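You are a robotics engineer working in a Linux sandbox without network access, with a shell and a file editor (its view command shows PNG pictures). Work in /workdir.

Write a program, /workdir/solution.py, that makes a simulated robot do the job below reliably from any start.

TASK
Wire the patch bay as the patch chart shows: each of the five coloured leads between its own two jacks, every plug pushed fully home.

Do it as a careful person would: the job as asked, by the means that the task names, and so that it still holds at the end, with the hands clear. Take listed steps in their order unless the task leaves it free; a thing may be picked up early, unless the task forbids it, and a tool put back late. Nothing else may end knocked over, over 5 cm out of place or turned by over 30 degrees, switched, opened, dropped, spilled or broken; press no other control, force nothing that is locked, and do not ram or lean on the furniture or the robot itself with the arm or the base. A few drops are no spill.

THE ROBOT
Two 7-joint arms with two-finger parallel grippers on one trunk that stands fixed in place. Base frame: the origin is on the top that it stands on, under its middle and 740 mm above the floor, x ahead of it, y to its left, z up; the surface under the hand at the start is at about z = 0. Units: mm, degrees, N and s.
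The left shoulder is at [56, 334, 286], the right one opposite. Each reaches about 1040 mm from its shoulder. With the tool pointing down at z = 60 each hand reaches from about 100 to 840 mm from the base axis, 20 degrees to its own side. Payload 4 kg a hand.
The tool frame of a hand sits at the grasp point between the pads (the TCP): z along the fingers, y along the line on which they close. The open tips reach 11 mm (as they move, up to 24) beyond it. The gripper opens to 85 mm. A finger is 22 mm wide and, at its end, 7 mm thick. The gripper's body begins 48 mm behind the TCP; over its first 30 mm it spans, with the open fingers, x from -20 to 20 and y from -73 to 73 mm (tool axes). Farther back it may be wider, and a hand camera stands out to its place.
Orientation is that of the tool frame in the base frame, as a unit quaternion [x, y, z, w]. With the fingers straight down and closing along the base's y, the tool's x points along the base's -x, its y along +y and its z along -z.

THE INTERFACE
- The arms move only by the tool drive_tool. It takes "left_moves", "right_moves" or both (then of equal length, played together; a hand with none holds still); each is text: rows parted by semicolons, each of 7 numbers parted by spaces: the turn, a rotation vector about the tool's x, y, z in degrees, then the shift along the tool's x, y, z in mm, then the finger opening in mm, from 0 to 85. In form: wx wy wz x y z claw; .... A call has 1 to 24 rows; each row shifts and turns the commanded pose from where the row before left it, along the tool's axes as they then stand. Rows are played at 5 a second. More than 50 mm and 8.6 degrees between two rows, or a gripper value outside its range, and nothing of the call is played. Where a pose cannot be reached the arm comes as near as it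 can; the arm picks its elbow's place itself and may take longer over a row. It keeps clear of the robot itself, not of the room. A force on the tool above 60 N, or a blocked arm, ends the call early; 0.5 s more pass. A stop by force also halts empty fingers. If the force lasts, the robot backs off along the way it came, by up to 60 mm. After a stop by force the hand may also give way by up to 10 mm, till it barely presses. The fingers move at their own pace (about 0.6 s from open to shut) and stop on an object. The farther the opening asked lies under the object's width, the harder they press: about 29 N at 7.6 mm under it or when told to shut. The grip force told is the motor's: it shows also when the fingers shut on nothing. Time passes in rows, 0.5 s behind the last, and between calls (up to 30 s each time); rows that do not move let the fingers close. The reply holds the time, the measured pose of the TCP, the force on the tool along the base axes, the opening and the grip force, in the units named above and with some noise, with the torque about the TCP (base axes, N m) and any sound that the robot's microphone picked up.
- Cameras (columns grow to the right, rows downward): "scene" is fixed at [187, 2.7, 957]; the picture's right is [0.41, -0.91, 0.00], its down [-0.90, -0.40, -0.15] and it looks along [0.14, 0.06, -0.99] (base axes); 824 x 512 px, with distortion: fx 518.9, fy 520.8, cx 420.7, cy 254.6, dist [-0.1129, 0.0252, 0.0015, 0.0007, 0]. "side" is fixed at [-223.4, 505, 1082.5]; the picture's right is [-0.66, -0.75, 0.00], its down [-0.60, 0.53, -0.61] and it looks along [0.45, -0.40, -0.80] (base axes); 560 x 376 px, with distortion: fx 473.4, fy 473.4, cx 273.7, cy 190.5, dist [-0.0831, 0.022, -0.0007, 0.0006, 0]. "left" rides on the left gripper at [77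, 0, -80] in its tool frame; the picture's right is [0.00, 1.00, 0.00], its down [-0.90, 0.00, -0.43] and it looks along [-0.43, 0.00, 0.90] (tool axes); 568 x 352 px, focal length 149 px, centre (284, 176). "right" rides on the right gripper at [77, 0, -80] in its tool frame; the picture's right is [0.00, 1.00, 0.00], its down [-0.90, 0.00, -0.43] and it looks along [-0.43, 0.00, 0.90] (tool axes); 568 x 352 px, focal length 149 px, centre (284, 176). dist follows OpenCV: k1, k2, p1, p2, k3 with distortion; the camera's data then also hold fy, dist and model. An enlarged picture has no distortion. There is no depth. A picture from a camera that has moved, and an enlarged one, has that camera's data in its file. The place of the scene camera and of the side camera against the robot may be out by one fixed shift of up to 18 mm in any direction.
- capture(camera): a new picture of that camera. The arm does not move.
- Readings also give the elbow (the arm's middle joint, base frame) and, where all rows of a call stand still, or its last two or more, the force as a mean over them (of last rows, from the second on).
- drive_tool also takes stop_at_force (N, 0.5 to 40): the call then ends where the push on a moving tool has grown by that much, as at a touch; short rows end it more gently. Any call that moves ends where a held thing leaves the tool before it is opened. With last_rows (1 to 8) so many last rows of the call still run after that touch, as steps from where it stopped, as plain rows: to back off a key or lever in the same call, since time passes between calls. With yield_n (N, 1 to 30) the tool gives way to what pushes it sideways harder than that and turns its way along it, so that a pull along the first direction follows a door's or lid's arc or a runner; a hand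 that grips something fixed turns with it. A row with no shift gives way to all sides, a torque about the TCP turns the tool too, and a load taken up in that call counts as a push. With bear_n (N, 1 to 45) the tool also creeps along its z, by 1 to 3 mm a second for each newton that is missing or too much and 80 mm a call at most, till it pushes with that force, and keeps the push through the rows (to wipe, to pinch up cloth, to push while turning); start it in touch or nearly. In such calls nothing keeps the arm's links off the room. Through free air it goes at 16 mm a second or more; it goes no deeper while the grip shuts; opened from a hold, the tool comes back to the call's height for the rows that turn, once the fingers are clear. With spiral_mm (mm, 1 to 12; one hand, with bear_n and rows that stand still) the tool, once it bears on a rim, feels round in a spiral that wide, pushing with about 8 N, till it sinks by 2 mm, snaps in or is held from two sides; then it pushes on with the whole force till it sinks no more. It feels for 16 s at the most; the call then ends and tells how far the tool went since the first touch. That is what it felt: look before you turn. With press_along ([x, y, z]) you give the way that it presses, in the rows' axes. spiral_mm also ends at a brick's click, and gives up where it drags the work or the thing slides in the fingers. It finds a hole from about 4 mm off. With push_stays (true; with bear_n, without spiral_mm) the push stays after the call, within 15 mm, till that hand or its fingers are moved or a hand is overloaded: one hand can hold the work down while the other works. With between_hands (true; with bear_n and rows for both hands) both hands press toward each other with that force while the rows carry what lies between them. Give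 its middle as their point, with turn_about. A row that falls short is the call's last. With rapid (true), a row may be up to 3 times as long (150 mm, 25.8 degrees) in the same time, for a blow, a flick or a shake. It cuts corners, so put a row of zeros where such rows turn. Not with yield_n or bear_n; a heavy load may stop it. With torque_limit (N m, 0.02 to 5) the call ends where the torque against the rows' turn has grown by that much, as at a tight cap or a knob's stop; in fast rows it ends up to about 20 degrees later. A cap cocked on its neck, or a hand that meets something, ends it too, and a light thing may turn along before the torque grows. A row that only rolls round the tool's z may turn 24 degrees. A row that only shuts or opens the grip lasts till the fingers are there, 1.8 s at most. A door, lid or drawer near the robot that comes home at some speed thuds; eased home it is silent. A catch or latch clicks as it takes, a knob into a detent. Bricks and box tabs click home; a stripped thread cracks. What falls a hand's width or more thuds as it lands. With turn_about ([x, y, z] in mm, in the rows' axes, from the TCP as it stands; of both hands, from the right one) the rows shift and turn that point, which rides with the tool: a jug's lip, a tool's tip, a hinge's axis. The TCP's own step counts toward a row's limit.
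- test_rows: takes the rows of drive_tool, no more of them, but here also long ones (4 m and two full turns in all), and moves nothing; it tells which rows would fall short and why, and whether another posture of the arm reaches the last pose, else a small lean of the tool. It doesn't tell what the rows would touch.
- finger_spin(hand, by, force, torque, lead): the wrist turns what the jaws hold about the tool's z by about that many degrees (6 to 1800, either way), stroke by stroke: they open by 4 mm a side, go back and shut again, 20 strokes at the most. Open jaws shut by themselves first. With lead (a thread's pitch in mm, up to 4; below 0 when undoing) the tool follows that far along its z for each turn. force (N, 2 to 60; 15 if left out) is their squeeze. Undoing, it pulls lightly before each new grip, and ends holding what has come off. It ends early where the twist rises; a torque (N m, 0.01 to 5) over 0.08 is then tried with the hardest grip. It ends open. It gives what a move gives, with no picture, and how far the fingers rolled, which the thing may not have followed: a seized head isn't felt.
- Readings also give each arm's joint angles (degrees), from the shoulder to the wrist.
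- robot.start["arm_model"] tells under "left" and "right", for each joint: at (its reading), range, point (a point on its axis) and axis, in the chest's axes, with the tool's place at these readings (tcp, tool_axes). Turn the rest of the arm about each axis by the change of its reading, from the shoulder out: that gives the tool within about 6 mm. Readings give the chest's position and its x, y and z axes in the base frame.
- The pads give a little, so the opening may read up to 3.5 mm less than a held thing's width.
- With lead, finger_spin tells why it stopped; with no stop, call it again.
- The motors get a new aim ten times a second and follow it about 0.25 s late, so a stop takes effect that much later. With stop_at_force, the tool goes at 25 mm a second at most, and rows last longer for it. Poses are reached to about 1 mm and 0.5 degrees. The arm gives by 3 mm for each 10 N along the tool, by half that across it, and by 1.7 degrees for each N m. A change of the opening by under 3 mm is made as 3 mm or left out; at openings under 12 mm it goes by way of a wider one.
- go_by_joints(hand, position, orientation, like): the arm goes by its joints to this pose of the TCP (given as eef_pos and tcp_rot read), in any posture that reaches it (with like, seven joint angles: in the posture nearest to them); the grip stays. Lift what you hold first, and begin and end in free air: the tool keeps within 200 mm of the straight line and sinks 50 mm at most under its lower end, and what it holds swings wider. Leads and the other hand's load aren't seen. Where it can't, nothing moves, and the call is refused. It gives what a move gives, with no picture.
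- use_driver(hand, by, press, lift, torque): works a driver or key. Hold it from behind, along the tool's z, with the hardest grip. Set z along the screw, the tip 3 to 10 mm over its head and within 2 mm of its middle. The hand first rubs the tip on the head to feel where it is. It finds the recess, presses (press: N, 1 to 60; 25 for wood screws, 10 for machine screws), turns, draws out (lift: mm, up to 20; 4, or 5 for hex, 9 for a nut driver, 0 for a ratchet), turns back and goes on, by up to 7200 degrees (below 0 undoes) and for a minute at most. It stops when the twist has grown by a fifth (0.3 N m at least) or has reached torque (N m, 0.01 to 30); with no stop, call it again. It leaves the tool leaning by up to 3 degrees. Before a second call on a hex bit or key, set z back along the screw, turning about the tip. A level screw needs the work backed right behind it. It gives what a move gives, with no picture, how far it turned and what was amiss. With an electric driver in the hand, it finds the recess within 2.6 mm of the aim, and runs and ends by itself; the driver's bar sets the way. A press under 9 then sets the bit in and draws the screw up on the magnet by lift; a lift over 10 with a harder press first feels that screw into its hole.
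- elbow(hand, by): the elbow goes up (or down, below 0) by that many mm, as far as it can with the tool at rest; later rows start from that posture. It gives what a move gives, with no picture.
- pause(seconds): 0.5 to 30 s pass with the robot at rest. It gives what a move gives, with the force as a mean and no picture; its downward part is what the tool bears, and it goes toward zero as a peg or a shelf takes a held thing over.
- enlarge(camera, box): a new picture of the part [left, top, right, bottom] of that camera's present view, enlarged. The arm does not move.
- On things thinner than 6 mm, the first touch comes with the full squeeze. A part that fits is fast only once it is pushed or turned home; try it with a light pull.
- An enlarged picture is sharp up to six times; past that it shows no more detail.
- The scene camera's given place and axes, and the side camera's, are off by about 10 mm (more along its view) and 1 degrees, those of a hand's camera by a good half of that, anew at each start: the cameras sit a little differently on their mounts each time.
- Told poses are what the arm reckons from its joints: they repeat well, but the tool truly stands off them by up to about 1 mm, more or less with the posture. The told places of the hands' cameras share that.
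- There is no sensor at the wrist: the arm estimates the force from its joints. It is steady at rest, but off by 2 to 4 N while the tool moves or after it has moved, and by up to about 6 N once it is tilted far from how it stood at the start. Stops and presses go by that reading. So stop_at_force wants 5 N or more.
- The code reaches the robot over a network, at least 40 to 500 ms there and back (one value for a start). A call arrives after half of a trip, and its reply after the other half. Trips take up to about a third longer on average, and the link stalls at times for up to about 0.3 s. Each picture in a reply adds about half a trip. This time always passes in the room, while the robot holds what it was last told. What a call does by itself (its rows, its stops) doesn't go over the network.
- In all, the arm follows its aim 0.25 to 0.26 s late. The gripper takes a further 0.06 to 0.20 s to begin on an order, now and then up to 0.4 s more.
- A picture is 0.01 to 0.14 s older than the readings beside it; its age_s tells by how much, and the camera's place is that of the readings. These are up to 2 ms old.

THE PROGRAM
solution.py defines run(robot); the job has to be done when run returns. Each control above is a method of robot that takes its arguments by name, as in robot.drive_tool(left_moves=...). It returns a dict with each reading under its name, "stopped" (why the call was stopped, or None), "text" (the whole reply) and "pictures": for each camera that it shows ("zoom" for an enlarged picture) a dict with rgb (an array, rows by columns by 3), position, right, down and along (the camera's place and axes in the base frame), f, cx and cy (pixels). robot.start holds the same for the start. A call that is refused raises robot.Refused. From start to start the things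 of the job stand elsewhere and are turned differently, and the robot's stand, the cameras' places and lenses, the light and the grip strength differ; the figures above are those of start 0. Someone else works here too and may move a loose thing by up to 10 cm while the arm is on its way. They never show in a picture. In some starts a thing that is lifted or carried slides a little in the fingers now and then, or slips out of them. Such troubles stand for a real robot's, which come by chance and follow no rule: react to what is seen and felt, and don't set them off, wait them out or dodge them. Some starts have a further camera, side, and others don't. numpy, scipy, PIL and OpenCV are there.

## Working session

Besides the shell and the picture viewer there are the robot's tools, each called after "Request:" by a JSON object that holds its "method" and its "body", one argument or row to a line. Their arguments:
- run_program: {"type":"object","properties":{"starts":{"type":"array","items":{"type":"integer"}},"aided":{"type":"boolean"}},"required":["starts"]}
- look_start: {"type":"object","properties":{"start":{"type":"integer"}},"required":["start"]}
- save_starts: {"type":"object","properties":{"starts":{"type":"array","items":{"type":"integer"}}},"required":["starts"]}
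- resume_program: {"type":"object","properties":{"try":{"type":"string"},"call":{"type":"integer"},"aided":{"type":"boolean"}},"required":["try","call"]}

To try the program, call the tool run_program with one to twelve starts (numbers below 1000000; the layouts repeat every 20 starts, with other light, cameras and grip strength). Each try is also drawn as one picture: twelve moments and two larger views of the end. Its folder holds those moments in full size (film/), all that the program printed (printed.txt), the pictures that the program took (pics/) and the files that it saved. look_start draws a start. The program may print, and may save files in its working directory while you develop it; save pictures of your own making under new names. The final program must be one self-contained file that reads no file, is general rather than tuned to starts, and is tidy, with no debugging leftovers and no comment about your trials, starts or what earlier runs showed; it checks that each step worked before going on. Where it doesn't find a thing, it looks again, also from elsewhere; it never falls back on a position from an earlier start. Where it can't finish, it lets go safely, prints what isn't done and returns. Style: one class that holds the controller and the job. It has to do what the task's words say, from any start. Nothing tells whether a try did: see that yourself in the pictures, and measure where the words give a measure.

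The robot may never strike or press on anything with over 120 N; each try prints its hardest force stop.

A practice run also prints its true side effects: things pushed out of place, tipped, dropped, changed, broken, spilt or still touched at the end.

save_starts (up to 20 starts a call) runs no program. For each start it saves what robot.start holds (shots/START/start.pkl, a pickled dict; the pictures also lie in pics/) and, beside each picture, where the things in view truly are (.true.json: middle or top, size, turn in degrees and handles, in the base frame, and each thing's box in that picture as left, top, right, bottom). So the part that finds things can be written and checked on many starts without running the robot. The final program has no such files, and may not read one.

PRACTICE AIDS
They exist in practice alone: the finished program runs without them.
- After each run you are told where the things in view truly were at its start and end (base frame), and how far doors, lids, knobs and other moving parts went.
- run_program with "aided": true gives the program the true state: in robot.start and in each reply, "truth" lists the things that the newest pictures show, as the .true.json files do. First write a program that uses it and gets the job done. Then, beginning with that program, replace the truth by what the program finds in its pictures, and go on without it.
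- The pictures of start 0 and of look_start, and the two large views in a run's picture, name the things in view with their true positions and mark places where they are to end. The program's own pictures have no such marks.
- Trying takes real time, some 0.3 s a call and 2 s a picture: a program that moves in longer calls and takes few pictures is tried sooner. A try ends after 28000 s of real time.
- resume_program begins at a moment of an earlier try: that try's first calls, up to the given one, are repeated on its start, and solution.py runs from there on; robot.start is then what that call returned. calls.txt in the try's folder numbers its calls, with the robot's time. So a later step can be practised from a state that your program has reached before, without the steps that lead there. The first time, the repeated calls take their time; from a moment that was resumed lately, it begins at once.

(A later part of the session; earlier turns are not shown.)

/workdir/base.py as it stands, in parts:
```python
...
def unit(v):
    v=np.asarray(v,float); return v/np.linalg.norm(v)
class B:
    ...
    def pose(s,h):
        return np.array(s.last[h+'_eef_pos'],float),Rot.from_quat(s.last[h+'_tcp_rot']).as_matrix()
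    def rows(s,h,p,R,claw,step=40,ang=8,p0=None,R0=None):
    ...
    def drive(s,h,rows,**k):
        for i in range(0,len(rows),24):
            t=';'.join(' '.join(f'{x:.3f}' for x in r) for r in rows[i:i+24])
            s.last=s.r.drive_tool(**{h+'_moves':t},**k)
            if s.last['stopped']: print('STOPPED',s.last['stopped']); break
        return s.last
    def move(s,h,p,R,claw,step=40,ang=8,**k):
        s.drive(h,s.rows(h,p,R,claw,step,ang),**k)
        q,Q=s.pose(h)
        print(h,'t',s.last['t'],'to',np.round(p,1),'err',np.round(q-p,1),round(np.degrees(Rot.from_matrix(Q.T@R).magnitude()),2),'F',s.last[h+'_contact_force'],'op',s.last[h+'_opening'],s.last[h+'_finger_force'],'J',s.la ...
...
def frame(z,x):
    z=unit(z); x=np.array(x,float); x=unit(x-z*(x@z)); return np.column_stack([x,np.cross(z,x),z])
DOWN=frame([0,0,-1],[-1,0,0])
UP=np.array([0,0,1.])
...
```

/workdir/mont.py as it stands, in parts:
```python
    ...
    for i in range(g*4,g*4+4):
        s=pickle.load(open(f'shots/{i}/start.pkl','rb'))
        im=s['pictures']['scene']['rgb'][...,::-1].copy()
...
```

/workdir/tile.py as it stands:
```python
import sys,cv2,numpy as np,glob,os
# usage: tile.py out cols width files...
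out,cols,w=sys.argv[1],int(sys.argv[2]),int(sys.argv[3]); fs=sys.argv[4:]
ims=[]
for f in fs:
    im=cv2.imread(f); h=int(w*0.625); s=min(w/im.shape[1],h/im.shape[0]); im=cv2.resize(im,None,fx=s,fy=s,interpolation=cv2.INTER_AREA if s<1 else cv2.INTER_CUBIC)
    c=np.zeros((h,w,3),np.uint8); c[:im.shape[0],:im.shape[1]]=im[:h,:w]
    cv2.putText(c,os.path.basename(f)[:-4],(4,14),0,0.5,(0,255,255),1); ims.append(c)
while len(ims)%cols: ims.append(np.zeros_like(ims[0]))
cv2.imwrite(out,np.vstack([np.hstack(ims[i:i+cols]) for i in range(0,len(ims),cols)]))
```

```bash
cd /workdir; head -25 runs/005_start0/printed.txt | cut -c1-220; P=runs/005_start0/pics; python3 tile.py v/a.png 2 700 $(ls $P/*zoom.png | tail -4)
```

```text
['stopped', 'text', 't', 'left_eef_pos', 'left_tcp_rot', 'left_contact_force', 'left_ft_torque', 'left_opening', 'left_finger_force', 'left_joint angles', 'left_elbow', 'right_eef_pos', 'right_tcp_rot', 'right_contact_fo
right t 20.1 to [307.2  46.  114.6] err [0.1 0.5 0.6] 0.18 F [0.5, -0.2, -1.0] op 14.1 29.3 J [64.7, 36.8, -25.1, 130.2, 97.5, 55.7, 24.3]
0 [307.6, 46.2, 112.7] [-0.93, -0.58, 0.23] [-0.24, -0.02, 0.02] [] [([325.0, 52.0, 94.0], 0), ([341.0, -136.0, 14.0], 72)]
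1 [307.4, 46.2, 110.8] [-1.3, -0.37, 0.3] [-0.28, -0.02, 0.02] [] [([325.0, 52.0, 92.0], 0), ([341.0, -136.0, 14.0], 72)]
2 [307.3, 46.2, 108.7] [-0.76, -0.18, -0.63] [-0.25, -0.09, 0.0] [] [([325.0, 52.0, 90.0], 0), ([341.0, -136.0, 14.0], 72)]
3 [307.7, 47.3, 107.4] [0.47, 1.2, 1.42] [-0.1, -0.17, 0.06] [] [([325.0, 53.0, 88.0], 0), ([341.0, -136.0, 14.0], 73)]
4 [306.8, 46.8, 105.3] [0.51, 1.73, 0.51] [-0.03, -0.15, 0.18] [] [([325.0, 52.0, 86.0], 1), ([341.0, -136.0, 13.0], 73)]
5 [307.2, 46.7, 103.1] [-1.15, 2.3, 1.04] [-0.08, -0.19, 0.18] [] [([325.0, 52.0, 84.0], 1), ([341.0, -136.0, 13.0], 73)]
6 [307.1, 46.6, 100.8] [-1.81, 2.35, 0.14] [-0.11, -0.17, 0.15] [] [([325.0, 52.0, 82.0], 1), ([342.0, -138.0, 8.0], 82)]
7 [306.9, 46.6, 100.0] [-1.37, 2.43, 1.82] [-0.15, -0.14, 0.12] [] [([325.0, 52.0, 81.0], 1), ([342.0, -138.0, 8.0], 82)]
8 [307.1, 46.6, 98.5] [-1.45, 2.18, 4.24] [-0.15, -0.06, 0.12] [] [([325.0, 52.0, 79.0], 1), ([342.0, -138.0, 8.0], 82)]
9 [307.4, 46.6, 96.1] [-0.47, 2.15, 4.38] [-0.09, 0.08, 0.21] [] [([325.0, 52.0, 77.0], 1), ([342.0, -138.0, 8.0], 82)]
10 [307.4, 46.7, 94.8] [-0.62, 2.66, 3.52] [-0.17, 0.0, 0.14] [] [([325.0, 52.0, 76.0], 1), ([342.0, -138.0, 8.0], 82)]
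11 [307.4, 47.0, 92.7] [0.09, 2.0, 3.71] [-0.14, 0.15, 0.26] [] [([325.0, 52.0, 74.0], 1), ([342.0, -138.0, 8.0], 82)]
12 [307.4, 46.6, 92.2] [-0.52, 0.91, 7.05] [-0.11, 0.04, 0.29] [] [([325.0, 52.0, 73.0], 1), ([342.0, -138.0, 8.0], 82)]
13 [307.3, 46.6, 91.8] [0.09, 1.46, 9.42] [-0.14, 0.01, 0.27] [] [([325.0, 52.0, 73.0], 1), ([342.0, -138.0, 8.0], 82)]
14 [307.4, 46.5, 90.4] [-0.74, 1.64, 11.48] [-0.24, -0.02, 0.2] [] [([325.0, 52.0, 71.0], 1), ([342.0, -138.0, 8.0], 82)]
15 [307.8, 46.9, 89.8] [-1.6, -0.06, 13.95] [-0.14, -0.14, 0.22] [] [([325.0, 52.0, 71.0], 0), ([342.0, -138.0, 8.0], 82)]
16 [308.1, 47.0, 85.3] [-1.46, 1.71, 10.33] [-0.12, -0.12, 0.18] [] [([325.0, 52.0, 66.0], 1), ([342.0, -138.0, 8.0], 82)]
17 [307.9, 47.0, 83.8] [-1.44, 1.92, 9.55] [-0.11, -0.11, 0.18] [] [([325.0, 52.0, 65.0], 1), ([342.0, -138.0, 8.0], 82)]
18 [307.8, 47.0, 81.3] [-2.64, 1.77, 9.7] [-0.11, -0.31, 0.16] ['heard: snap'] [([325.0, 53.0, 62.0], 1), ([342.0, -138.0, 8.0], 82)]
19 [307.7, 46.7, 79.9] [-2.63, 2.08, 10.57] [-0.13, -0.26, 0.18] [] [([325.0, 52.0, 61.0], 1), ([342.0, -138.0, 8.0], 82)]
20 [307.6, 46.7, 79.8] [-3.19, 1.39, 13.45] [-0.14, -0.21, 0.21] [] [([325.0, 52.0, 61.0], 1), ([342.0, -138.0, 8.0], 82)]
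21 [307.6, 46.8, 79.6] [-3.71, 0.51, 17.4] [-0.16, -0.28, 0.2] [] [([325.0, 52.0, 61.0], 1), ([342.0, -138.0, 8.0], 82)]
t: 46.2
```

View /workdir/v/a.png

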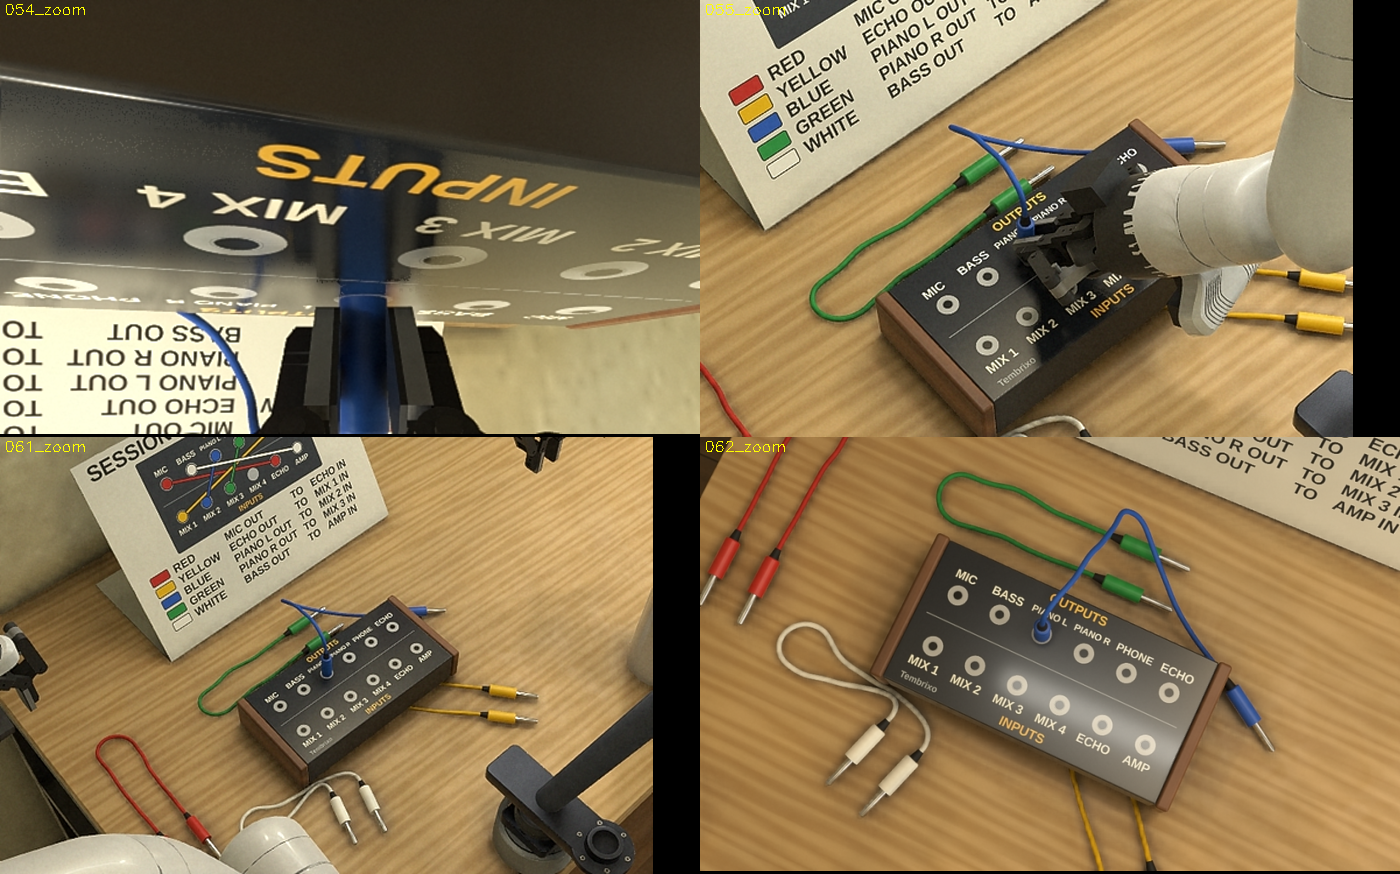

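```bash
cd /workdir; cat > exp4.py <<'E'
def run(robot):
    b=B(robot); log=[]
    def rec(tag,r):
        for k,c in r['pictures'].items(): log.append((tag,c,dict(b.last,pictures=None)))
    r=robot.test_rows(right_moves='0 0 0 0 0 50 20; 0 0 170 0 0 0 20; 0 0 -340 0 0 0 20; 0 0 0 -600 0 0 20'); print(r)
    r=robot.test_rows(right_moves='0 0 0 0 0 50 20'); print(r)
    r=robot.test_rows(right_moves='0 0 0 0 420 0 20'); print(r)
    r=robot.test_rows(right_moves='0 0 0 400 120 180 20'); print(r)
    # the hand's shape, seen by the other hand
    b.move('right',[380,-150,250],frame([0,0,-1],[-1,0,0]),24)
    b.move('left',[380,60,420],frame([0,-1,-0.48],[0,0,1]),85)
    rec('shape1',robot.enlarge(camera='left',box=[104,40,464,262]))
    b.move('right',[380,-150,250],frame([0,0,-1],[0,1,0]),24)
    rec('shape2',robot.enlarge(camera='left',box=[104,40,464,262]))
    b.move('right',[380,-150,250],frame([0,0,-1],[1,0.01,0]),24)
    b.move('right',[380,-150,250],frame([0,0,-1],[0,-1,0]),24)
    rec('shape3',robot.enlarge(camera='left',box=[104,40,464,262]))
    b.move('right',[380,-400,300],frame([0,0,-1],[0,-1,0]),24)
    b.move('left',[300,100,330],frame([-1,0,-0.7],[0,0,1]),85)
    rec('pole1',robot.capture(camera='left'))
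    b.move('left',[250,200,200],frame([-1,-1,-0.9],[0,0,1]),85)
    rec('pole2',robot.capture(camera='left'))
    b.move('left',[300,300,350],DOWN,85)
    t=b.last['t']
    b.last=robot.go_by_joints(hand='left',position=[100,680,400],orientation=list(Rot.from_matrix(frame([0,0,-1],[0,1,0])).as_quat()),like=[-85,15,0,90,0,75,0]); print(b.last['text'],t)
    rec('scene',robot.capture(camera='scene'))
    pickle.dump(log,open('log.pkl','wb'))
E
cat base.py exp4.py > solution.py
```

```text
(no output)
```

Request:
{"method": "run_program", "body": {
  "starts": [0]
}}

```text
start 0: the program ran to its end; ended at 33 s after 20 calls; force stops 0; side effects: none; picture: runs/006_start0/film.png
truly, at the start (base frame, mm): red patch lead middle [388.0, 320.0, 3.0]; red plug middle [269.0, 342.0, 7.0], turned -91.0 degrees; red plug middle [268.0, 302.0, 7.0], turned -91.0 degrees; yellow patch lead middle [241.0, -40.0, 3.0]; yellow plug middle [135.0, -101.0, 7.0], turned -51.0 degrees; yellow plug middle [161.0, -132.0, 7.0], turned -52.0 degrees; blue patch lead middle [389.0, -238.0, 3.0]; blue plug middle [269.0, -214.0, 7.0], turned -92.0 degrees; blue plug middle [268.0, -254.0, 7.0], turned -92.0 degrees; green patch lead middle [419.0, 118.0, 3.0]; green plug middle [399.0, -2.0, 7.0], turned 0.0 degrees; green plug middle [439.0, -2.0, 7.0], turned 0.0 degrees; white patch lead middle [228.0, 190.0, 3.0]; white plug middle [172.0, 159.0, 7.0], turned -108.0 degrees; white plug middle [159.0, 121.0, 7.0], turned -108.0 degrees; patch chart middle [609.0, -27.0, 133.0], turned -89.0 degrees
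truly, at the end (base frame, mm): red patch lead middle [388.0, 320.0, 3.0]; red plug middle [269.0, 342.0, 7.0], turned -91.0 degrees; red plug middle [268.0, 302.0, 7.0], turned -91.0 degrees; yellow patch lead middle [241.0, -40.0, 3.0]; yellow plug middle [135.0, -101.0, 7.0], turned -51.0 degrees; yellow plug middle [161.0, -132.0, 7.0], turned -52.0 degrees; blue patch lead middle [389.0, -238.0, 3.0]; blue plug middle [269.0, -214.0, 7.0], turned -92.0 degrees; blue plug middle [268.0, -254.0, 7.0], turned -92.0 degrees; green patch lead middle [419.0, 118.0, 3.0]; green plug middle [399.0, -2.0, 7.0], turned 0.0 degrees; green plug middle [439.0, -2.0, 7.0], turned 0.0 degrees; white patch lead middle [228.0, 190.0, 3.0]; white plug middle [172.0, 159.0, 7.0], turned -108.0 degrees; white plug middle [159.0, 121.0, 7.0], turned -108.0 degrees
 degrees about the base axes)', 'pictures': {}}
{'stopped': None, 'text': "right hand would fall short: row 1 (row 1: the arm would meet the robot's body; short by 51.0 mm and 0.0 degrees; no clear posture reaches the last pose from here; it does with the tool turned by [-30.0, 0.0, 0.0] degrees about the base axes)", 'right hand would fall short': "row 1 (row 1: the arm would meet the robot's body; short by 51.0 mm and 0.0 degrees; no clear posture reaches the last pose from here; it does with the tool turned by [-30.0, 0.0, 0.0] degrees about the base axes)", 'pictures': {}}
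right t 1.9 to [ 380 -150  250] err [ 0.  -0.3  0.1] 0.11 F [1.2, -0.2, -0.3] op 23.9 0.0 J [-0.4, 15.1, -37.0, 103.5, 10.1, 64.8, 140.0]
left t 5.3 to [380  60 420] err [-0.5 -0.6  0.3] 0.26 F [-2.0, -1.8, -0.8] op 85.1 0.1 J [-62.3, 22.9, -79.7, 111.0, -48.9, 57.1, 102.1]
right t 8.4 to [ 380 -150  250] err [ 0.  -0.2  0.7] 0.4 F [0.8, -0.2, 0.1] op 23.9 0.1 J [11.7, 12.7, -21.3, 104.1, 5.2, 63.9, 55.2]
right t 11.5 to [ 380 -150  250] err [ 0.1 -0.2 -1.3] 0.26 F [1.6, -0.4, -0.2] op 23.9 0.0 J [22.6, 12.1, -7.8, 104.4, 1.8, 63.7, -30.3]
right t 14.5 to [ 380 -150  250] err [-0.4 -0.3  0.2] 0.2 F [-0.5, -0.3, -0.9] op 23.9 0.0 J [33.0, 11.5, 4.8, 104.7, -1.2, 63.9, -118.0]
right t 17.4 to [ 380 -400  300] err [0.7 0.4 0.5] 0.14 F [-0.9, -0.4, -1.1] op 23.9 0.1 J [7.3, 3.5, 21.1, 104.4, -1.2, 72.2, -75.9]
left t 20.4 to [300 100 330] err [ 0.3 -0.3 -0.1] 0.5 F [1.2, 1.8, 0.0] op 85.1 0.2 J [-5.1, 54.3, -68.6, 73.1, 0.6, 111.1, 114.3]
left t 22.4 to [250 200 200] err [0.3 0.3 0.4] 0.33 F [-0.2, -0.6, -1.8] op 85.1 0.1 J [-48.9, 52.1, -63.6, 117.2, -3.6, 67.8, 120.1]
left t 24.9 to [300 300 350] err [0.  0.1 0. ] 0.54 F [0.5, 1.1, 0.6] op 85.1 0.1 J [-87.3, 24.1, -121.3, 106.0, 20.4, 87.0, 142.9]
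t: 33.1
left_eef_pos: [99.9, 679.8, 400.3]
left_tcp_rot: [0.708, 0.706, -0.002, -0.001]
left_contact_force: [0.6, 0.8, 0.4]
left_ft_torque: [-0.07, 0.07, 0.1]
left_opening: 85.1
left_finger_force: 0.1
left_joint angles: [-85.7, 5.3, -2.4, 83.8, 0.4, 91.0, -6.7]
left_elbow: [58.0, 369.0, 704.9]
right_eef_pos: [380.7, -399.7, 300.5]
right_tcp_rot: [-0.707, 0.708, -0.001, 0.0]
right_contact_force: [-0.1, -0.7, 0.0]
right_ft_torque: [-0.01, 0.08, -0.03]
right_opening: 23.9
right_finger_force: 0.1
right_joint angles: [7.3, 3.5, 21.1, 104.4, -1.2, 72.2, -75.9]
right_elbow: [88.7, -331.9, 706.0]
chest position: [-0.1, -0.0, 285.9]
chest axes: [[1.0, 0.0, 0.0], [0.0, 1.0, 0.0], [0.0, 0.0, 1.0]] 24.9
```

```bash
cd /workdir; head -3 runs/006_start0/printed.txt | cut -c1-500; ls runs/006_start0; P=runs/006_start0/pics; python3 tile.py v/a.png 3 568 $(ls $P/*.png | grep -v 000_)
```

```text
{'stopped': None, 'text': 'right hand would fall short: row 3, 4 (row 3: joint 6, 7 at its end (1 is at the shoulder); short by 1.0 mm and 80.0 degrees; no clear posture reaches the last pose from here; it does with the tool turned by [15.0, -3.0, 0.0] degrees about the base axes)', 'right hand would fall short': 'row 3, 4 (row 3: joint 6, 7 at its end (1 is at the shoulder); short by 1.0 mm and 80.0 degrees; no clear posture reaches the last pose from here; it does with the tool turned by [15.0
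{'stopped': None, 'text': 'every row is in reach', 'every row is in reach': '', 'pictures': {}}
{'stopped': None, 'text': 'right hand would fall short: row 1 (row 1: the arm would meet the other arm; short by 86.0 mm and 0.0 degrees; no clear posture reaches the last pose from here; it does with the tool turned by [30.0, 0.0, 0.0] degrees about the base axes)', 'right hand would fall short': 'row 1 (row 1: the arm would meet the other arm; short by 86.0 mm and 0.0 degrees; no clear posture reaches the last pose from here; it does with the tool turned by [30.0, 0.0, 0.0] degrees about the b
calls.txt
film
film.png
log.pkl
pics
printed.txt
solution.py
```

View /workdir/v/a.png

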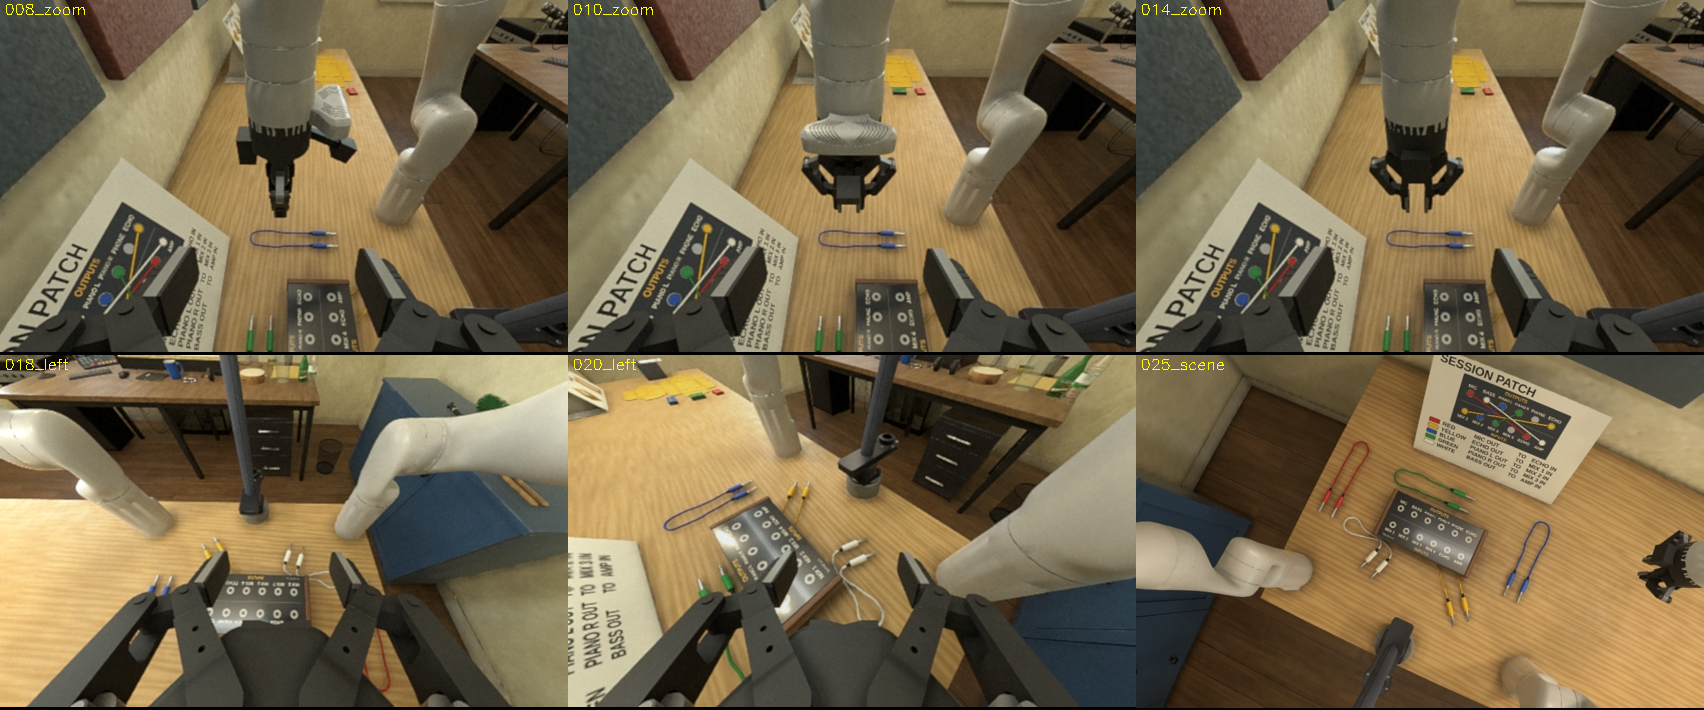

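```bash
cd /workdir; cat > shp.py <<'E'
import pickle,cv2,numpy as np
from scipy.spatial.transform import Rotation as Rot
L=pickle.load(open('runs/006_start0/log.pkl','rb'))
def proj(c,p):
    q=p-c['position']; z=q@c['along']
    return c['cx']+c['f']*(q@c['right'])/z, c['cy']+c['f']*(q@c['down'])/z
ims=[]
for (tag,c,st),ax,off in zip(L[:3],(0,1,1),(0,60,0)):
    p=np.array(st['right_eef_pos']);R=Rot.from_quat(st['right_tcp_rot']).as_matrix()
    a,z=np.meshgrid(np.arange(-120,120,.5),np.arange(-280,40,.5))
    P=p+a[...,None]*R[:,ax]+z[...,None]*R[:,2]+off*R[:,0]
    u,v=proj(c,P); im=cv2.remap(c['rgb'][...,::-1],u.astype('f4'),v.astype('f4'),cv2.INTER_CUBIC)
    im=(255*(im/255.)**0.7).astype('u1')
    for g in range(-120,120,20):
        cv2.line(im,(2*(g+120),0),(2*(g+120),640),(255,255,0) if g else (0,0,255),1); cv2.putText(im,str(g),(2*(g+120),630),0,.35,(0,0,255))
    for g in range(-280,40,20):
        cv2.line(im,(0,2*(g+280)),(480,2*(g+280)),(255,255,0) if g else (0,0,255),1); cv2.putText(im,str(g),(0,2*(g+280)),0,.35,(0,0,255))
    ims.append(im)
cv2.imwrite('v/a.png',np.hstack(ims))
E
python3 shp.py
```

```text
(no output)
```

View /workdir/v/a.png

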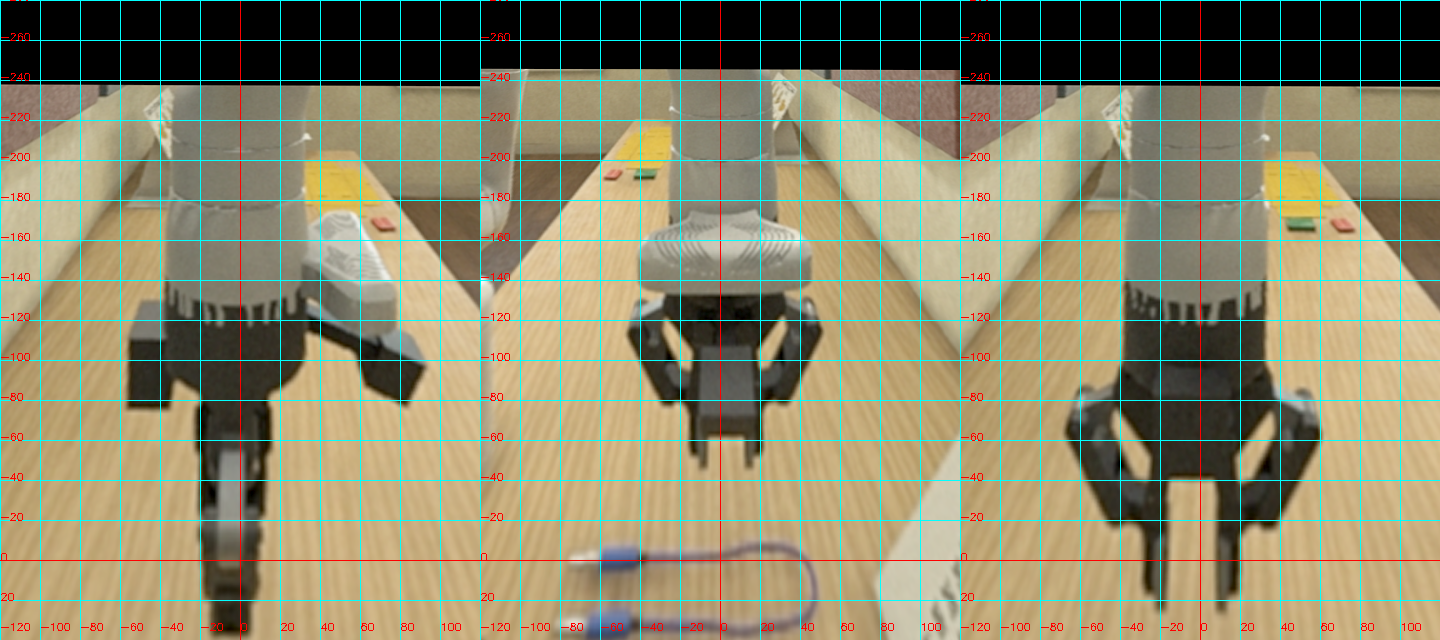

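```bash
cd /workdir; cat > kin.py <<'E'
import numpy as np,pickle,time
from scipy.spatial.transform import Rotation as Rot
from base import *
class Arm:
    def __init__(s,m,chest):
        s.at=np.radians(m['at']); s.lim=np.radians(m['range'])
        s.pt=np.array(m['point'])+chest; s.ax=np.array([unit(a) for a in m['axis']])
        s.tcp=np.array(m['tcp'])+chest; s.R=Rot.from_matrix(np.array(m['tool_axes']).T).as_matrix()
        s.K=np.array([np.cross(np.eye(3),a) for a in s.ax]); s.K2=s.K@s.K
    def fk(s,q):
        n=len(q); R=np.tile(np.eye(3),(n,1,1)); t=np.zeros((n,3)); P=[];A=[]
        for i in range(7):
            P.append(R@s.pt[i]+t); A.append(R@s.ax[i])
            d=(q[:,i]-s.at[i])[:,None,None]
            R=R@(np.eye(3)+np.sin(d)*s.K[i]+(1-np.cos(d))*s.K2[i]); t=P[-1]-R@s.pt[i]
        return R@s.tcp+t,R@s.R,np.stack(P,1),np.stack(A,1)
    def step(s,q,p,R,W=np.ones(7)):
        t,Q,P,A=s.fk(q)
        e=np.hstack([(p-t)/1000,Rot.from_matrix(R@Q.transpose(0,2,1)).as_rotvec()])
        J=np.concatenate([np.cross(A,t[:,None]-P)/1000,A],2).transpose(0,2,1)
        w=np.tile(W,(len(q),1))
        for k in range(2):
            Jw=J*w[:,None]
            dq=(Jw.transpose(0,2,1)@np.linalg.solve(Jw@J.transpose(0,2,1)+1e-4*np.eye(6),e[...,None]))[...,0]
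            hit=(q+dq<s.lim[:,0])|(q+dq>s.lim[:,1])
            if not hit.any(): break
            w[hit]=1e-4
        return np.clip(q+dq,s.lim[:,0],s.lim[:,1]),e
if __name__=='__main__':
    st=pickle.load(open('shots/0/start.pkl','rb'))
    seqs={'right':[([380,-150,250],frame([0,0,-1],[-1,0,0]),[-0.4,15.1,-37.0,103.5,10.1,64.8,140.0]),([380,-150,250],frame([0,0,-1],[0,1,0]),[11.7,12.7,-21.3,104.1,5.2,63.9,55.2]),([380,-150,250],frame([0,0,-1],[1,.01,0]),[22.6,12.1,-7.8,104.4,1.8,63.7,-30.3]),([380,-150,250],frame([0,0,-1],[0,-1,0]),[33.0,11.5,4.8,104.7,-1.2,63.9,-118.0]),([380,-400,300],frame([0,0,-1],[0,-1,0]),[7.3,3.5,21.1,104.4,-1.2,72.2,-75.9])],
    'left':[([380,60,420],frame([0,-1,-0.48],[0,0,1]),[-62.3,22.9,-79.7,111.0,-48.9,57.1,102.1]),([300,100,330],frame([-1,0,-0.7],[0,0,1]),[-5.1,54.3,-68.6,73.1,0.6,111.1,114.3]),([250,200,200],frame([-1,-1,-0.9],[0,0,1]),[-48.9,52.1,-63.6,117.2,-3.6,67.8,120.1]),([300,300,350],DOWN,[-87.3,24.1,-121.3,106.0,20.4,87.0,142.9])]}
    for h,seq in seqs.items():
        a=Arm(st['arm_model'][h],np.array(st['chest position'])); q=a.at[None].copy()
        for p,R,j in seq:
            t,Q,_,_=a.fk(q); rv=Rot.from_matrix(Q[0].T@R).as_rotvec()
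            for f in np.r_[np.linspace(0,1,30),1,1]:
                q,e=a.step(q,t+f*(p-t),(Q[0]@Rot.from_rotvec(rv*f).as_matrix())[None])
            print(h,np.degrees(q[0]).round(1),j,(a.fk(np.radians([j]))[0]-p).round(1)); q=np.radians([j])
E
python3 kin.py
```

```text
right [ -0.3  15.1 -36.8 103.5   9.9  64.6 140.2] [-0.4, 15.1, -37.0, 103.5, 10.1, 64.8, 140.0] [[-0.4 -0.5  0.2]]
right [ 11.9  13.  -21.  103.9   5.1  64.1  55.3] [11.7, 12.7, -21.3, 104.1, 5.2, 63.9, 55.2] [[-0.5 -0.2  0.7]]
right [ 22.6  12.   -7.9 104.3   1.8  63.9 -30.5] [22.6, 12.1, -7.8, 104.4, 1.8, 63.7, -30.3] [[ 0.1 -0.5 -1.5]]
right [  33.2   11.5    4.9  104.6   -1.1   63.9 -117.9] [33.0, 11.5, 4.8, 104.7, -1.2, 63.9, -118.0] [[-0.6 -0.4 -0.1]]
right [  8.    3.5  22.1 104.6  -1.4  72.2 -75.5] [7.3, 3.5, 21.1, 104.4, -1.2, 72.2, -75.9] [[1.1 0.3 0.7]]
left [-62.3  23.1 -79.8 111.1 -48.8  56.8 102.2] [-62.3, 22.9, -79.7, 111.0, -48.9, 57.1, 102.1] [[-0.5 -0.3  0.5]]
left [ -5.1  54.  -68.5  73.3   0.7 111.  114.7] [-5.1, 54.3, -68.6, 73.1, 0.6, 111.1, 114.3] [[ 0.3 -0.4 -0. ]]
left [-48.4  52.1 -63.2 117.1  -3.8  68.  120.3] [-48.9, 52.1, -63.6, 117.2, -3.6, 67.8, 120.1] [[0.3 0.6 0.4]]
left [ -85.8   24.4 -120.7  105.8   20.8   87.4  141.8] [-87.3, 24.1, -121.3, 106.0, 20.4, 87.0, 142.9] [[-0.6  0.5 -0. ]]
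```

```bash
cd /workdir; cat > exp5.py <<'E'
def run(robot):
    b=B(robot); h='right'
    b.last=robot.pause(seconds=0.5)
    p,R=b.pose(h); p0=np.array([307.6,46.8,114.0])
    u=unit([-1,-0.3,0]); l=np.cross(UP,u)
    def plug(): return [(t['centre'],t['tilt']) for t in b.last['truth'] if t['name']=='blue plug'][0]
    for d,o in [(u,1.5),(u,2.5),(u,3.5),(u,-1.5),(u,-2.5),(u,-3.5),(l,1.5),(l,2.5),(l,3.5),(l,-1.5),(l,-2.5),(l,-3.5)]:
        b.drive(h,b.rows(h,p0+d*o,R,0)); q=b.pose(h)[0]
        b.drive(h,[[0,0,0,*(R.T@[0,0,-2]),0]]*6+[[0]*7]*2)
        print(d.round(1),o,(q-p0).round(1),(b.pose(h)[0]-p0).round(1),b.last.get(h+'_mean force'),plug())
        b.drive(h,[[0,0,0,*(R.T@[0,0,6]),0]]*2)
    for d,o in [(u,4),(l,4),(u,-6)]:
        b.drive(h,b.rows(h,p0+d*o,R,0)); 
        b.drive(h,[[0,0,0,*(R.T@[0,0,-2]),0]]*8,stop_at_force=5); print(b.pose(h)[0]-p0,b.last['t'])
        b.drive(h,[[0]*7]*2,bear_n=9,spiral_mm=7,press_along=list(R.T@[0,0,-1]))
        print([x for x in b.last['text'].split('\n') if not x.startswith(('left','chest','right_j','right_e'))],b.pose(h)[0]-p0,plug())
        b.drive(h,b.rows(h,np.r_[b.pose(h)[0][:2],116],R,0,step=8)); print(b.pose(h)[0]-p0,plug())
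E
cat base.py exp5.py > solution.py
```

```text
(no output)
```

Request:
{"method": "resume_program", "body": {
  "try": "004_start0",
  "call": 21,
  "aided": true
}}

```text
start 0: the program ran to its end; ended at 125 s after 49 calls; force stops 0; side effects: pb blue lead a is still touched; picture: runs/007_start0/film.png
truly, at the start (base frame, mm): red patch lead middle [388.0, 320.0, 3.0]; red plug middle [269.0, 342.0, 7.0], turned -91.0 degrees; red plug middle [268.0, 302.0, 7.0], turned -91.0 degrees; yellow patch lead middle [241.0, -40.0, 3.0]; yellow plug middle [135.0, -101.0, 7.0], turned -51.0 degrees; yellow plug middle [161.0, -132.0, 7.0], turned -52.0 degrees; blue patch lead middle [389.0, -238.0, 3.0]; blue plug middle [269.0, -214.0, 7.0], turned -92.0 degrees; blue plug middle [268.0, -254.0, 7.0], turned -92.0 degrees; green patch lead middle [419.0, 118.0, 3.0]; green plug middle [399.0, -2.0, 7.0], turned 0.0 degrees; green plug middle [439.0, -2.0, 7.0], turned 0.0 degrees; white patch lead middle [228.0, 190.0, 3.0]; white plug middle [172.0, 159.0, 7.0], turned -108.0 degrees; white plug middle [159.0, 121.0, 7.0], turned -108.0 degrees; patch chart middle [609.0, -27.0, 133.0], turned -89.0 degrees
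truly, at the end (base frame, mm): red patch lead middle [388.0, 320.0, 3.0]; red plug middle [269.0, 342.0, 7.0], turned -91.0 degrees; red plug middle [268.0, 302.0, 7.0], turned -91.0 degrees; yellow patch lead middle [241.0, -40.0, 3.0]; yellow plug middle [135.0, -101.0, 7.0], turned -51.0 degrees; yellow plug middle [161.0, -132.0, 7.0], turned -52.0 degrees; blue patch lead middle [426.0, 3.0, 35.0]; blue plug middle [334.0, 58.0, 102.0], turned -72.0 degrees; blue plug middle [344.0, -137.0, 7.0], turned -42.0 degrees; green patch lead middle [419.0, 118.0, 3.0]; green plug middle [399.0, -2.0, 7.0], turned 0.0 degrees; green plug middle [439.0, -2.0, 7.0], turned 0.0 degrees; white patch lead middle [228.0, 190.0, 3.0]; white plug middle [172.0, 159.0, 7.0], turned -108.0 degrees; white plug middle [159.0, 121.0, 7.0], turned -108.0 degrees; patch bay middle [301.0, 34.0, 28.0], turned -91.0 degrees
1.7] [-2.38, 1.31, 0.64] ([325.0, 52.0, 83.0], 1)
[ 0.3 -1.   0. ] 3.5 [ 0.4 -2.9  0.8] [  0.6  -1.  -10.9] [-1.23, 3.75, -0.04] ([325.0, 52.0, 84.0], 2)
[ 0.3 -1.   0. ] -1.5 [-0.4  2.2  0.2] [ 0.3  3.5 -4.7] [-3.37, -0.41, 14.25] ([325.0, 56.0, 90.0], 1)
[ 0.3 -1.   0. ] -2.5 [-0.9  2.9  1. ] [-0.2  2.9 -5.2] [-1.74, -1.22, 11.22] ([325.0, 55.0, 90.0], 1)
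[ 0.3 -1.   0. ] -3.5 [-0.8  3.7  0.7] [-0.6  4.1 -5. ] [-1.92, -2.52, 11.92] ([325.0, 56.0, 90.0], 1)
STOPPED stopped in row 5 (right hand): the force on the tool changed by as much as was asked; the commanded pose now lies on the row's line, as far along as the tool got
[-3.2 -1.1 -4.5] 69.5
['t: 86.7', 'right_tcp_rot: [-0.132, 0.912, 0.055, 0.384]', 'right_contact_force: [1.0, -4.2, 7.6]', 'right_mean force: [0.07, -0.47, 7.48]', 'right_ft_torque: [-0.11, -0.27, 0.33]', 'right_opening: 14.1', 'right_finger_force: 28.6', "right joints allow a turn about the tool's z of: [200.0, -150.0]", 'the right tool went since the first touch: [-6.1, -0.3, -4.0]'] [-9.3 -1.7 -8.6] ([314.0, 50.0, 89.0], 18)
[-10.7   0.7  -1.6] ([313.0, 53.0, 96.0], 19)
STOPPED stopped in row 7 (right hand): the force on the tool changed by as much as was asked; the commanded pose now lies on the row's line, as far along as the tool got
[ 0.8 -4.  -8.3] 90.6
['t: 107.8', 'right_tcp_rot: [-0.131, 0.914, 0.058, 0.38]', 'right_contact_force: [-3.1, 2.0, 5.9]', 'right_mean force: [-0.07, -0.41, 7.28]', 'right_ft_torque: [0.04, -0.23, 0.02]', 'right_opening: 14.1', 'right_finger_force: 28.4', "right joints allow a turn about the tool's z of: [200.0, -160.0]", 'the right tool went since the first touch: [3.3, 4.6, -8.9]'] [  4.5   0.6 -17.7] ([327.0, 52.0, 81.0], 45)
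[ 5.8 -1.1 -0.5] ([328.0, 50.0, 98.0], 45)
[  6.2   2.1 -16.1] 112.0
STOPPED stopped in row 2 (right hand): it sank and bears again, or is held from two sides; the commanded pose is now the measured one
['t: 123.2', 'right_tcp_rot: [-0.137, 0.914, 0.057, 0.378]', 'right_contact_force: [-0.5, 0.4, 0.9]', 'right_mean force: [0.2, -0.25, 6.22]', 'right_ft_torque: [0.05, 0.02, 0.09]', 'right_opening: 13.7', 'right_finger_force: 29.1', "right joints allow a turn about the tool's z of: [200.0, -160.0]", 'the right tool went since the first touch: [5.1, 3.9, -17.7]', 'stopped in row 2 (right hand): it sank and bears again, or is held from two sides; the commanded pose is now the measured one'] [ 11.7   6.1 -36.2] ([334.0, 58.0, 64.0], 77)
[12.2  5.9  2.6] ([335.0, 58.0, 102.0], 77)
```

```bash
cd /workdir; cut -c1-700 runs/007_start0/printed.txt
```

```text
[-1.  -0.3  0. ] 1.5 [-1.7 -0.3  0.2] [ -1.1   0.3 -11.6] [-0.25, 0.57, 0.47] ([324.0, 52.0, 83.0], 2)
[-1.  -0.3  0. ] 2.5 [-2.6 -0.8  0.6] [ -2.1  -0.3 -11.5] [1.06, -0.15, 0.23] ([323.0, 52.0, 84.0], 3)
[-1.  -0.3  0. ] 3.5 [-3.6 -0.9 -0.5] [ -2.5  -0.4 -12.6] [0.23, 0.5, -0.39] ([323.0, 52.0, 82.0], 4)
[-1.  -0.3  0. ] -1.5 [ 1.8  0.9 -0.3] [ 1.8  1.1 -4.9] [-2.32, -2.06, 13.33] ([327.0, 54.0, 90.0], 4)
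[-1.  -0.3  0. ] -2.5 [3.1 0.4 0. ] [ 2.9  1.2 -4.9] [-0.8, -2.77, 14.79] ([329.0, 53.0, 90.0], 3)
[-1.  -0.3  0. ] -3.5 [3.  0.7 0. ] [ 3.9  1.2 -5. ] [-1.11, -1.47, 13.55] ([329.0, 53.0, 91.0], 1)
[ 0.3 -1.   0. ] 1.5 [ 1.3 -2.   0. ] [ -0.2  -0.6 -12. ] [-1.3, 3.52, 1.43] ([325.0, 52.0, 83.0], 1)
[ 0.3 -1.   0. ] 2.5 [ 0.3 -1.8  0.1] [ -0.5  -0.4 -11.7] [-2.38, 1.31, 0.64] ([325.0, 52.0, 83.0], 1)
[ 0.3 -1.   0. ] 3.5 [ 0.4 -2.9  0.8] [  0.6  -1.  -10.9] [-1.23, 3.75, -0.04] ([325.0, 52.0, 84.0], 2)
[ 0.3 -1.   0. ] -1.5 [-0.4  2.2  0.2] [ 0.3  3.5 -4.7] [-3.37, -0.41, 14.25] ([325.0, 56.0, 90.0], 1)
[ 0.3 -1.   0. ] -2.5 [-0.9  2.9  1. ] [-0.2  2.9 -5.2] [-1.74, -1.22, 11.22] ([325.0, 55.0, 90.0], 1)
[ 0.3 -1.   0. ] -3.5 [-0.8  3.7  0.7] [-0.6  4.1 -5. ] [-1.92, -2.52, 11.92] ([325.0, 56.0, 90.0], 1)
STOPPED stopped in row 5 (right hand): the force on the tool changed by as much as was asked; the commanded pose now lies on the row's line, as far along as the tool got
[-3.2 -1.1 -4.5] 69.5
['t: 86.7', 'right_tcp_rot: [-0.132, 0.912, 0.055, 0.384]', 'right_contact_force: [1.0, -4.2, 7.6]', 'right_mean force: [0.07, -0.47, 7.48]', 'right_ft_torque: [-0.11, -0.27, 0.33]', 'right_opening: 14.1', 'right_finger_force: 28.6', "right joints allow a turn about the tool's z of: [200.0, -150.0]", 'the right tool went since the first touch: [-6.1, -0.3, -4.0]'] [-9.3 -1.7 -8.6] ([314.0, 50.0, 89.0], 18)
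[-10.7   0.7  -1.6] ([313.0, 53.0, 96.0], 19)
STOPPED stopped in row 7 (right hand): the force on the tool changed by as much as was asked; the commanded pose now lies on the row's line, as far along as the tool got
[ 0.8 -4.  -8.3] 90.6
['t: 107.8', 'right_tcp_rot: [-0.131, 0.914, 0.058, 0.38]', 'right_contact_force: [-3.1, 2.0, 5.9]', 'right_mean force: [-0.07, -0.41, 7.28]', 'right_ft_torque: [0.04, -0.23, 0.02]', 'right_opening: 14.1', 'right_finger_force: 28.4', "right joints allow a turn about the tool's z of: [200.0, -160.0]", 'the right tool went since the first touch: [3.3, 4.6, -8.9]'] [  4.5   0.6 -17.7] ([327.0, 52.0, 81.0], 45)
[ 5.8 -1.1 -0.5] ([328.0, 50.0, 98.0], 45)
[  6.2   2.1 -16.1] 112.0
STOPPED stopped in row 2 (right hand): it sank and bears again, or is held from two sides; the commanded pose is now the measured one
['t: 123.2', 'right_tcp_rot: [-0.137, 0.914, 0.057, 0.378]', 'right_contact_force: [-0.5, 0.4, 0.9]', 'right_mean force: [0.2, -0.25, 6.22]', 'right_ft_torque: [0.05, 0.02, 0.09]', 'right_opening: 13.7', 'right_finger_force: 29.1', "right joints allow a turn about the tool's z of: [200.0, -160.0]", 'the right tool went since the first touch: [5.1, 3.9, -17.7]', 'stopped in row 2 (right hand): it sank and bears again, or is held from two sides; the commanded pose is now the measured one'] [ 11.7   6.1 -36.2] ([334.0, 58.0, 64.0], 77)
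[12.2  5.9  2.6] ([335.0, 58.0, 102.0], 77)
```

```bash
cd /workdir
cat > col.py <<'E'
import pickle,json,cv2,numpy as np
from base import proj
cols=dict(red=(0,0,255),yellow=(0,200,255),blue=(255,0,0),green=(0,200,0),white=(120,120,120))
P=np.full((800,1600,3),255,np.uint8)
def put(u,v,c,o=0): cv2.circle(P,(int(o+400+u*150),int(400-v*150)),2,c,-1)
for i in range(20):
    s=pickle.load(open(f'shots/{i}/start.pkl','rb'))
    for cam in ('scene','left','right'):
        c=s['pictures'][cam]; im=c['rgb'].astype(float)
        L=np.log(im+8)
        uv=np.dstack([L[...,0]-L[...,1],L[...,2]-L[...,1],L[...,1]])
        th=[t for t in json.load(open(f'shots/{i}/pics/000_{cam}.true.json'))['things'] if 'plug' in t['name']]
        ws=[]
        for t in th:
            b=t['box']; x,y=(b[0]+b[2])//2,(b[1]+b[3])//2
            ws.append(uv[max(y-20,0):y+20,max(x-20,0):x+20].reshape(-1,3))
        if not ws: continue
        w=np.median(np.vstack(ws),0)
        put(w[0],w[1],(0,80,140))
        for t in th:
            b=t['box']; a=np.radians(t['yaw']-90); d=proj(c,np.array(t['centre'])-10*np.array([np.cos(a),np.sin(a),0]))-proj(c,t['centre'])
            x,y=int((b[0]+b[2])/2+d[0]),int((b[1]+b[3])/2+d[1])
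            if not(3<x<im.shape[1]-3 and 3<y<im.shape[0]-3): continue
            k=uv[y,x]; put(k[0],k[1],cols[t['name'].split()[0]]); put(k[0]-w[0],k[1]-w[1],cols[t['name'].split()[0]],800)
for o in (0,800):
    for g in np.arange(-2,2.1,.5):
        cv2.line(P,(int(o+400+g*150),100),(int(o+400+g*150),700),(220,220,220) if g else (0,0,0)); cv2.line(P,(o+100,int(400+g*150)),(o+700,int(400+g*150)),(220,220,220) if g else (0,0,0))
cv2.imwrite('v/a.png',P[100:700,100:1500])
E
python3 col.py
```

```text
Traceback (most recent call last):
  File "/workdir/col.py", line 15, in <module>
    b=t['box']; x,y=(b[0]+b[2])//2,(b[1]+b[3])//2
      ~^^^^^^^
KeyError: 'box'
```

View /workdir/v/a.png

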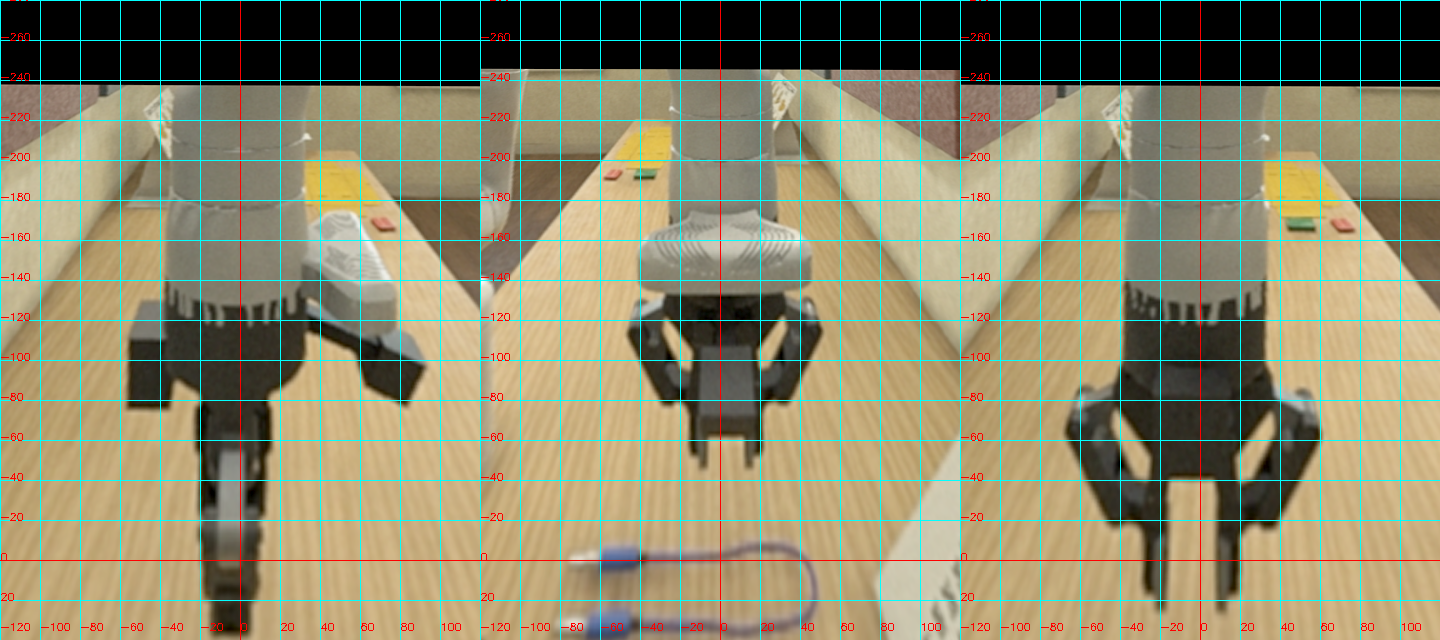

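```bash
cd /workdir; sed -i "s/if 'plug' in t\['name'\]\]/if 'plug' in t['name'] and 'box' in t]/" col.py; python3 col.py
```

```text
(no output)
```

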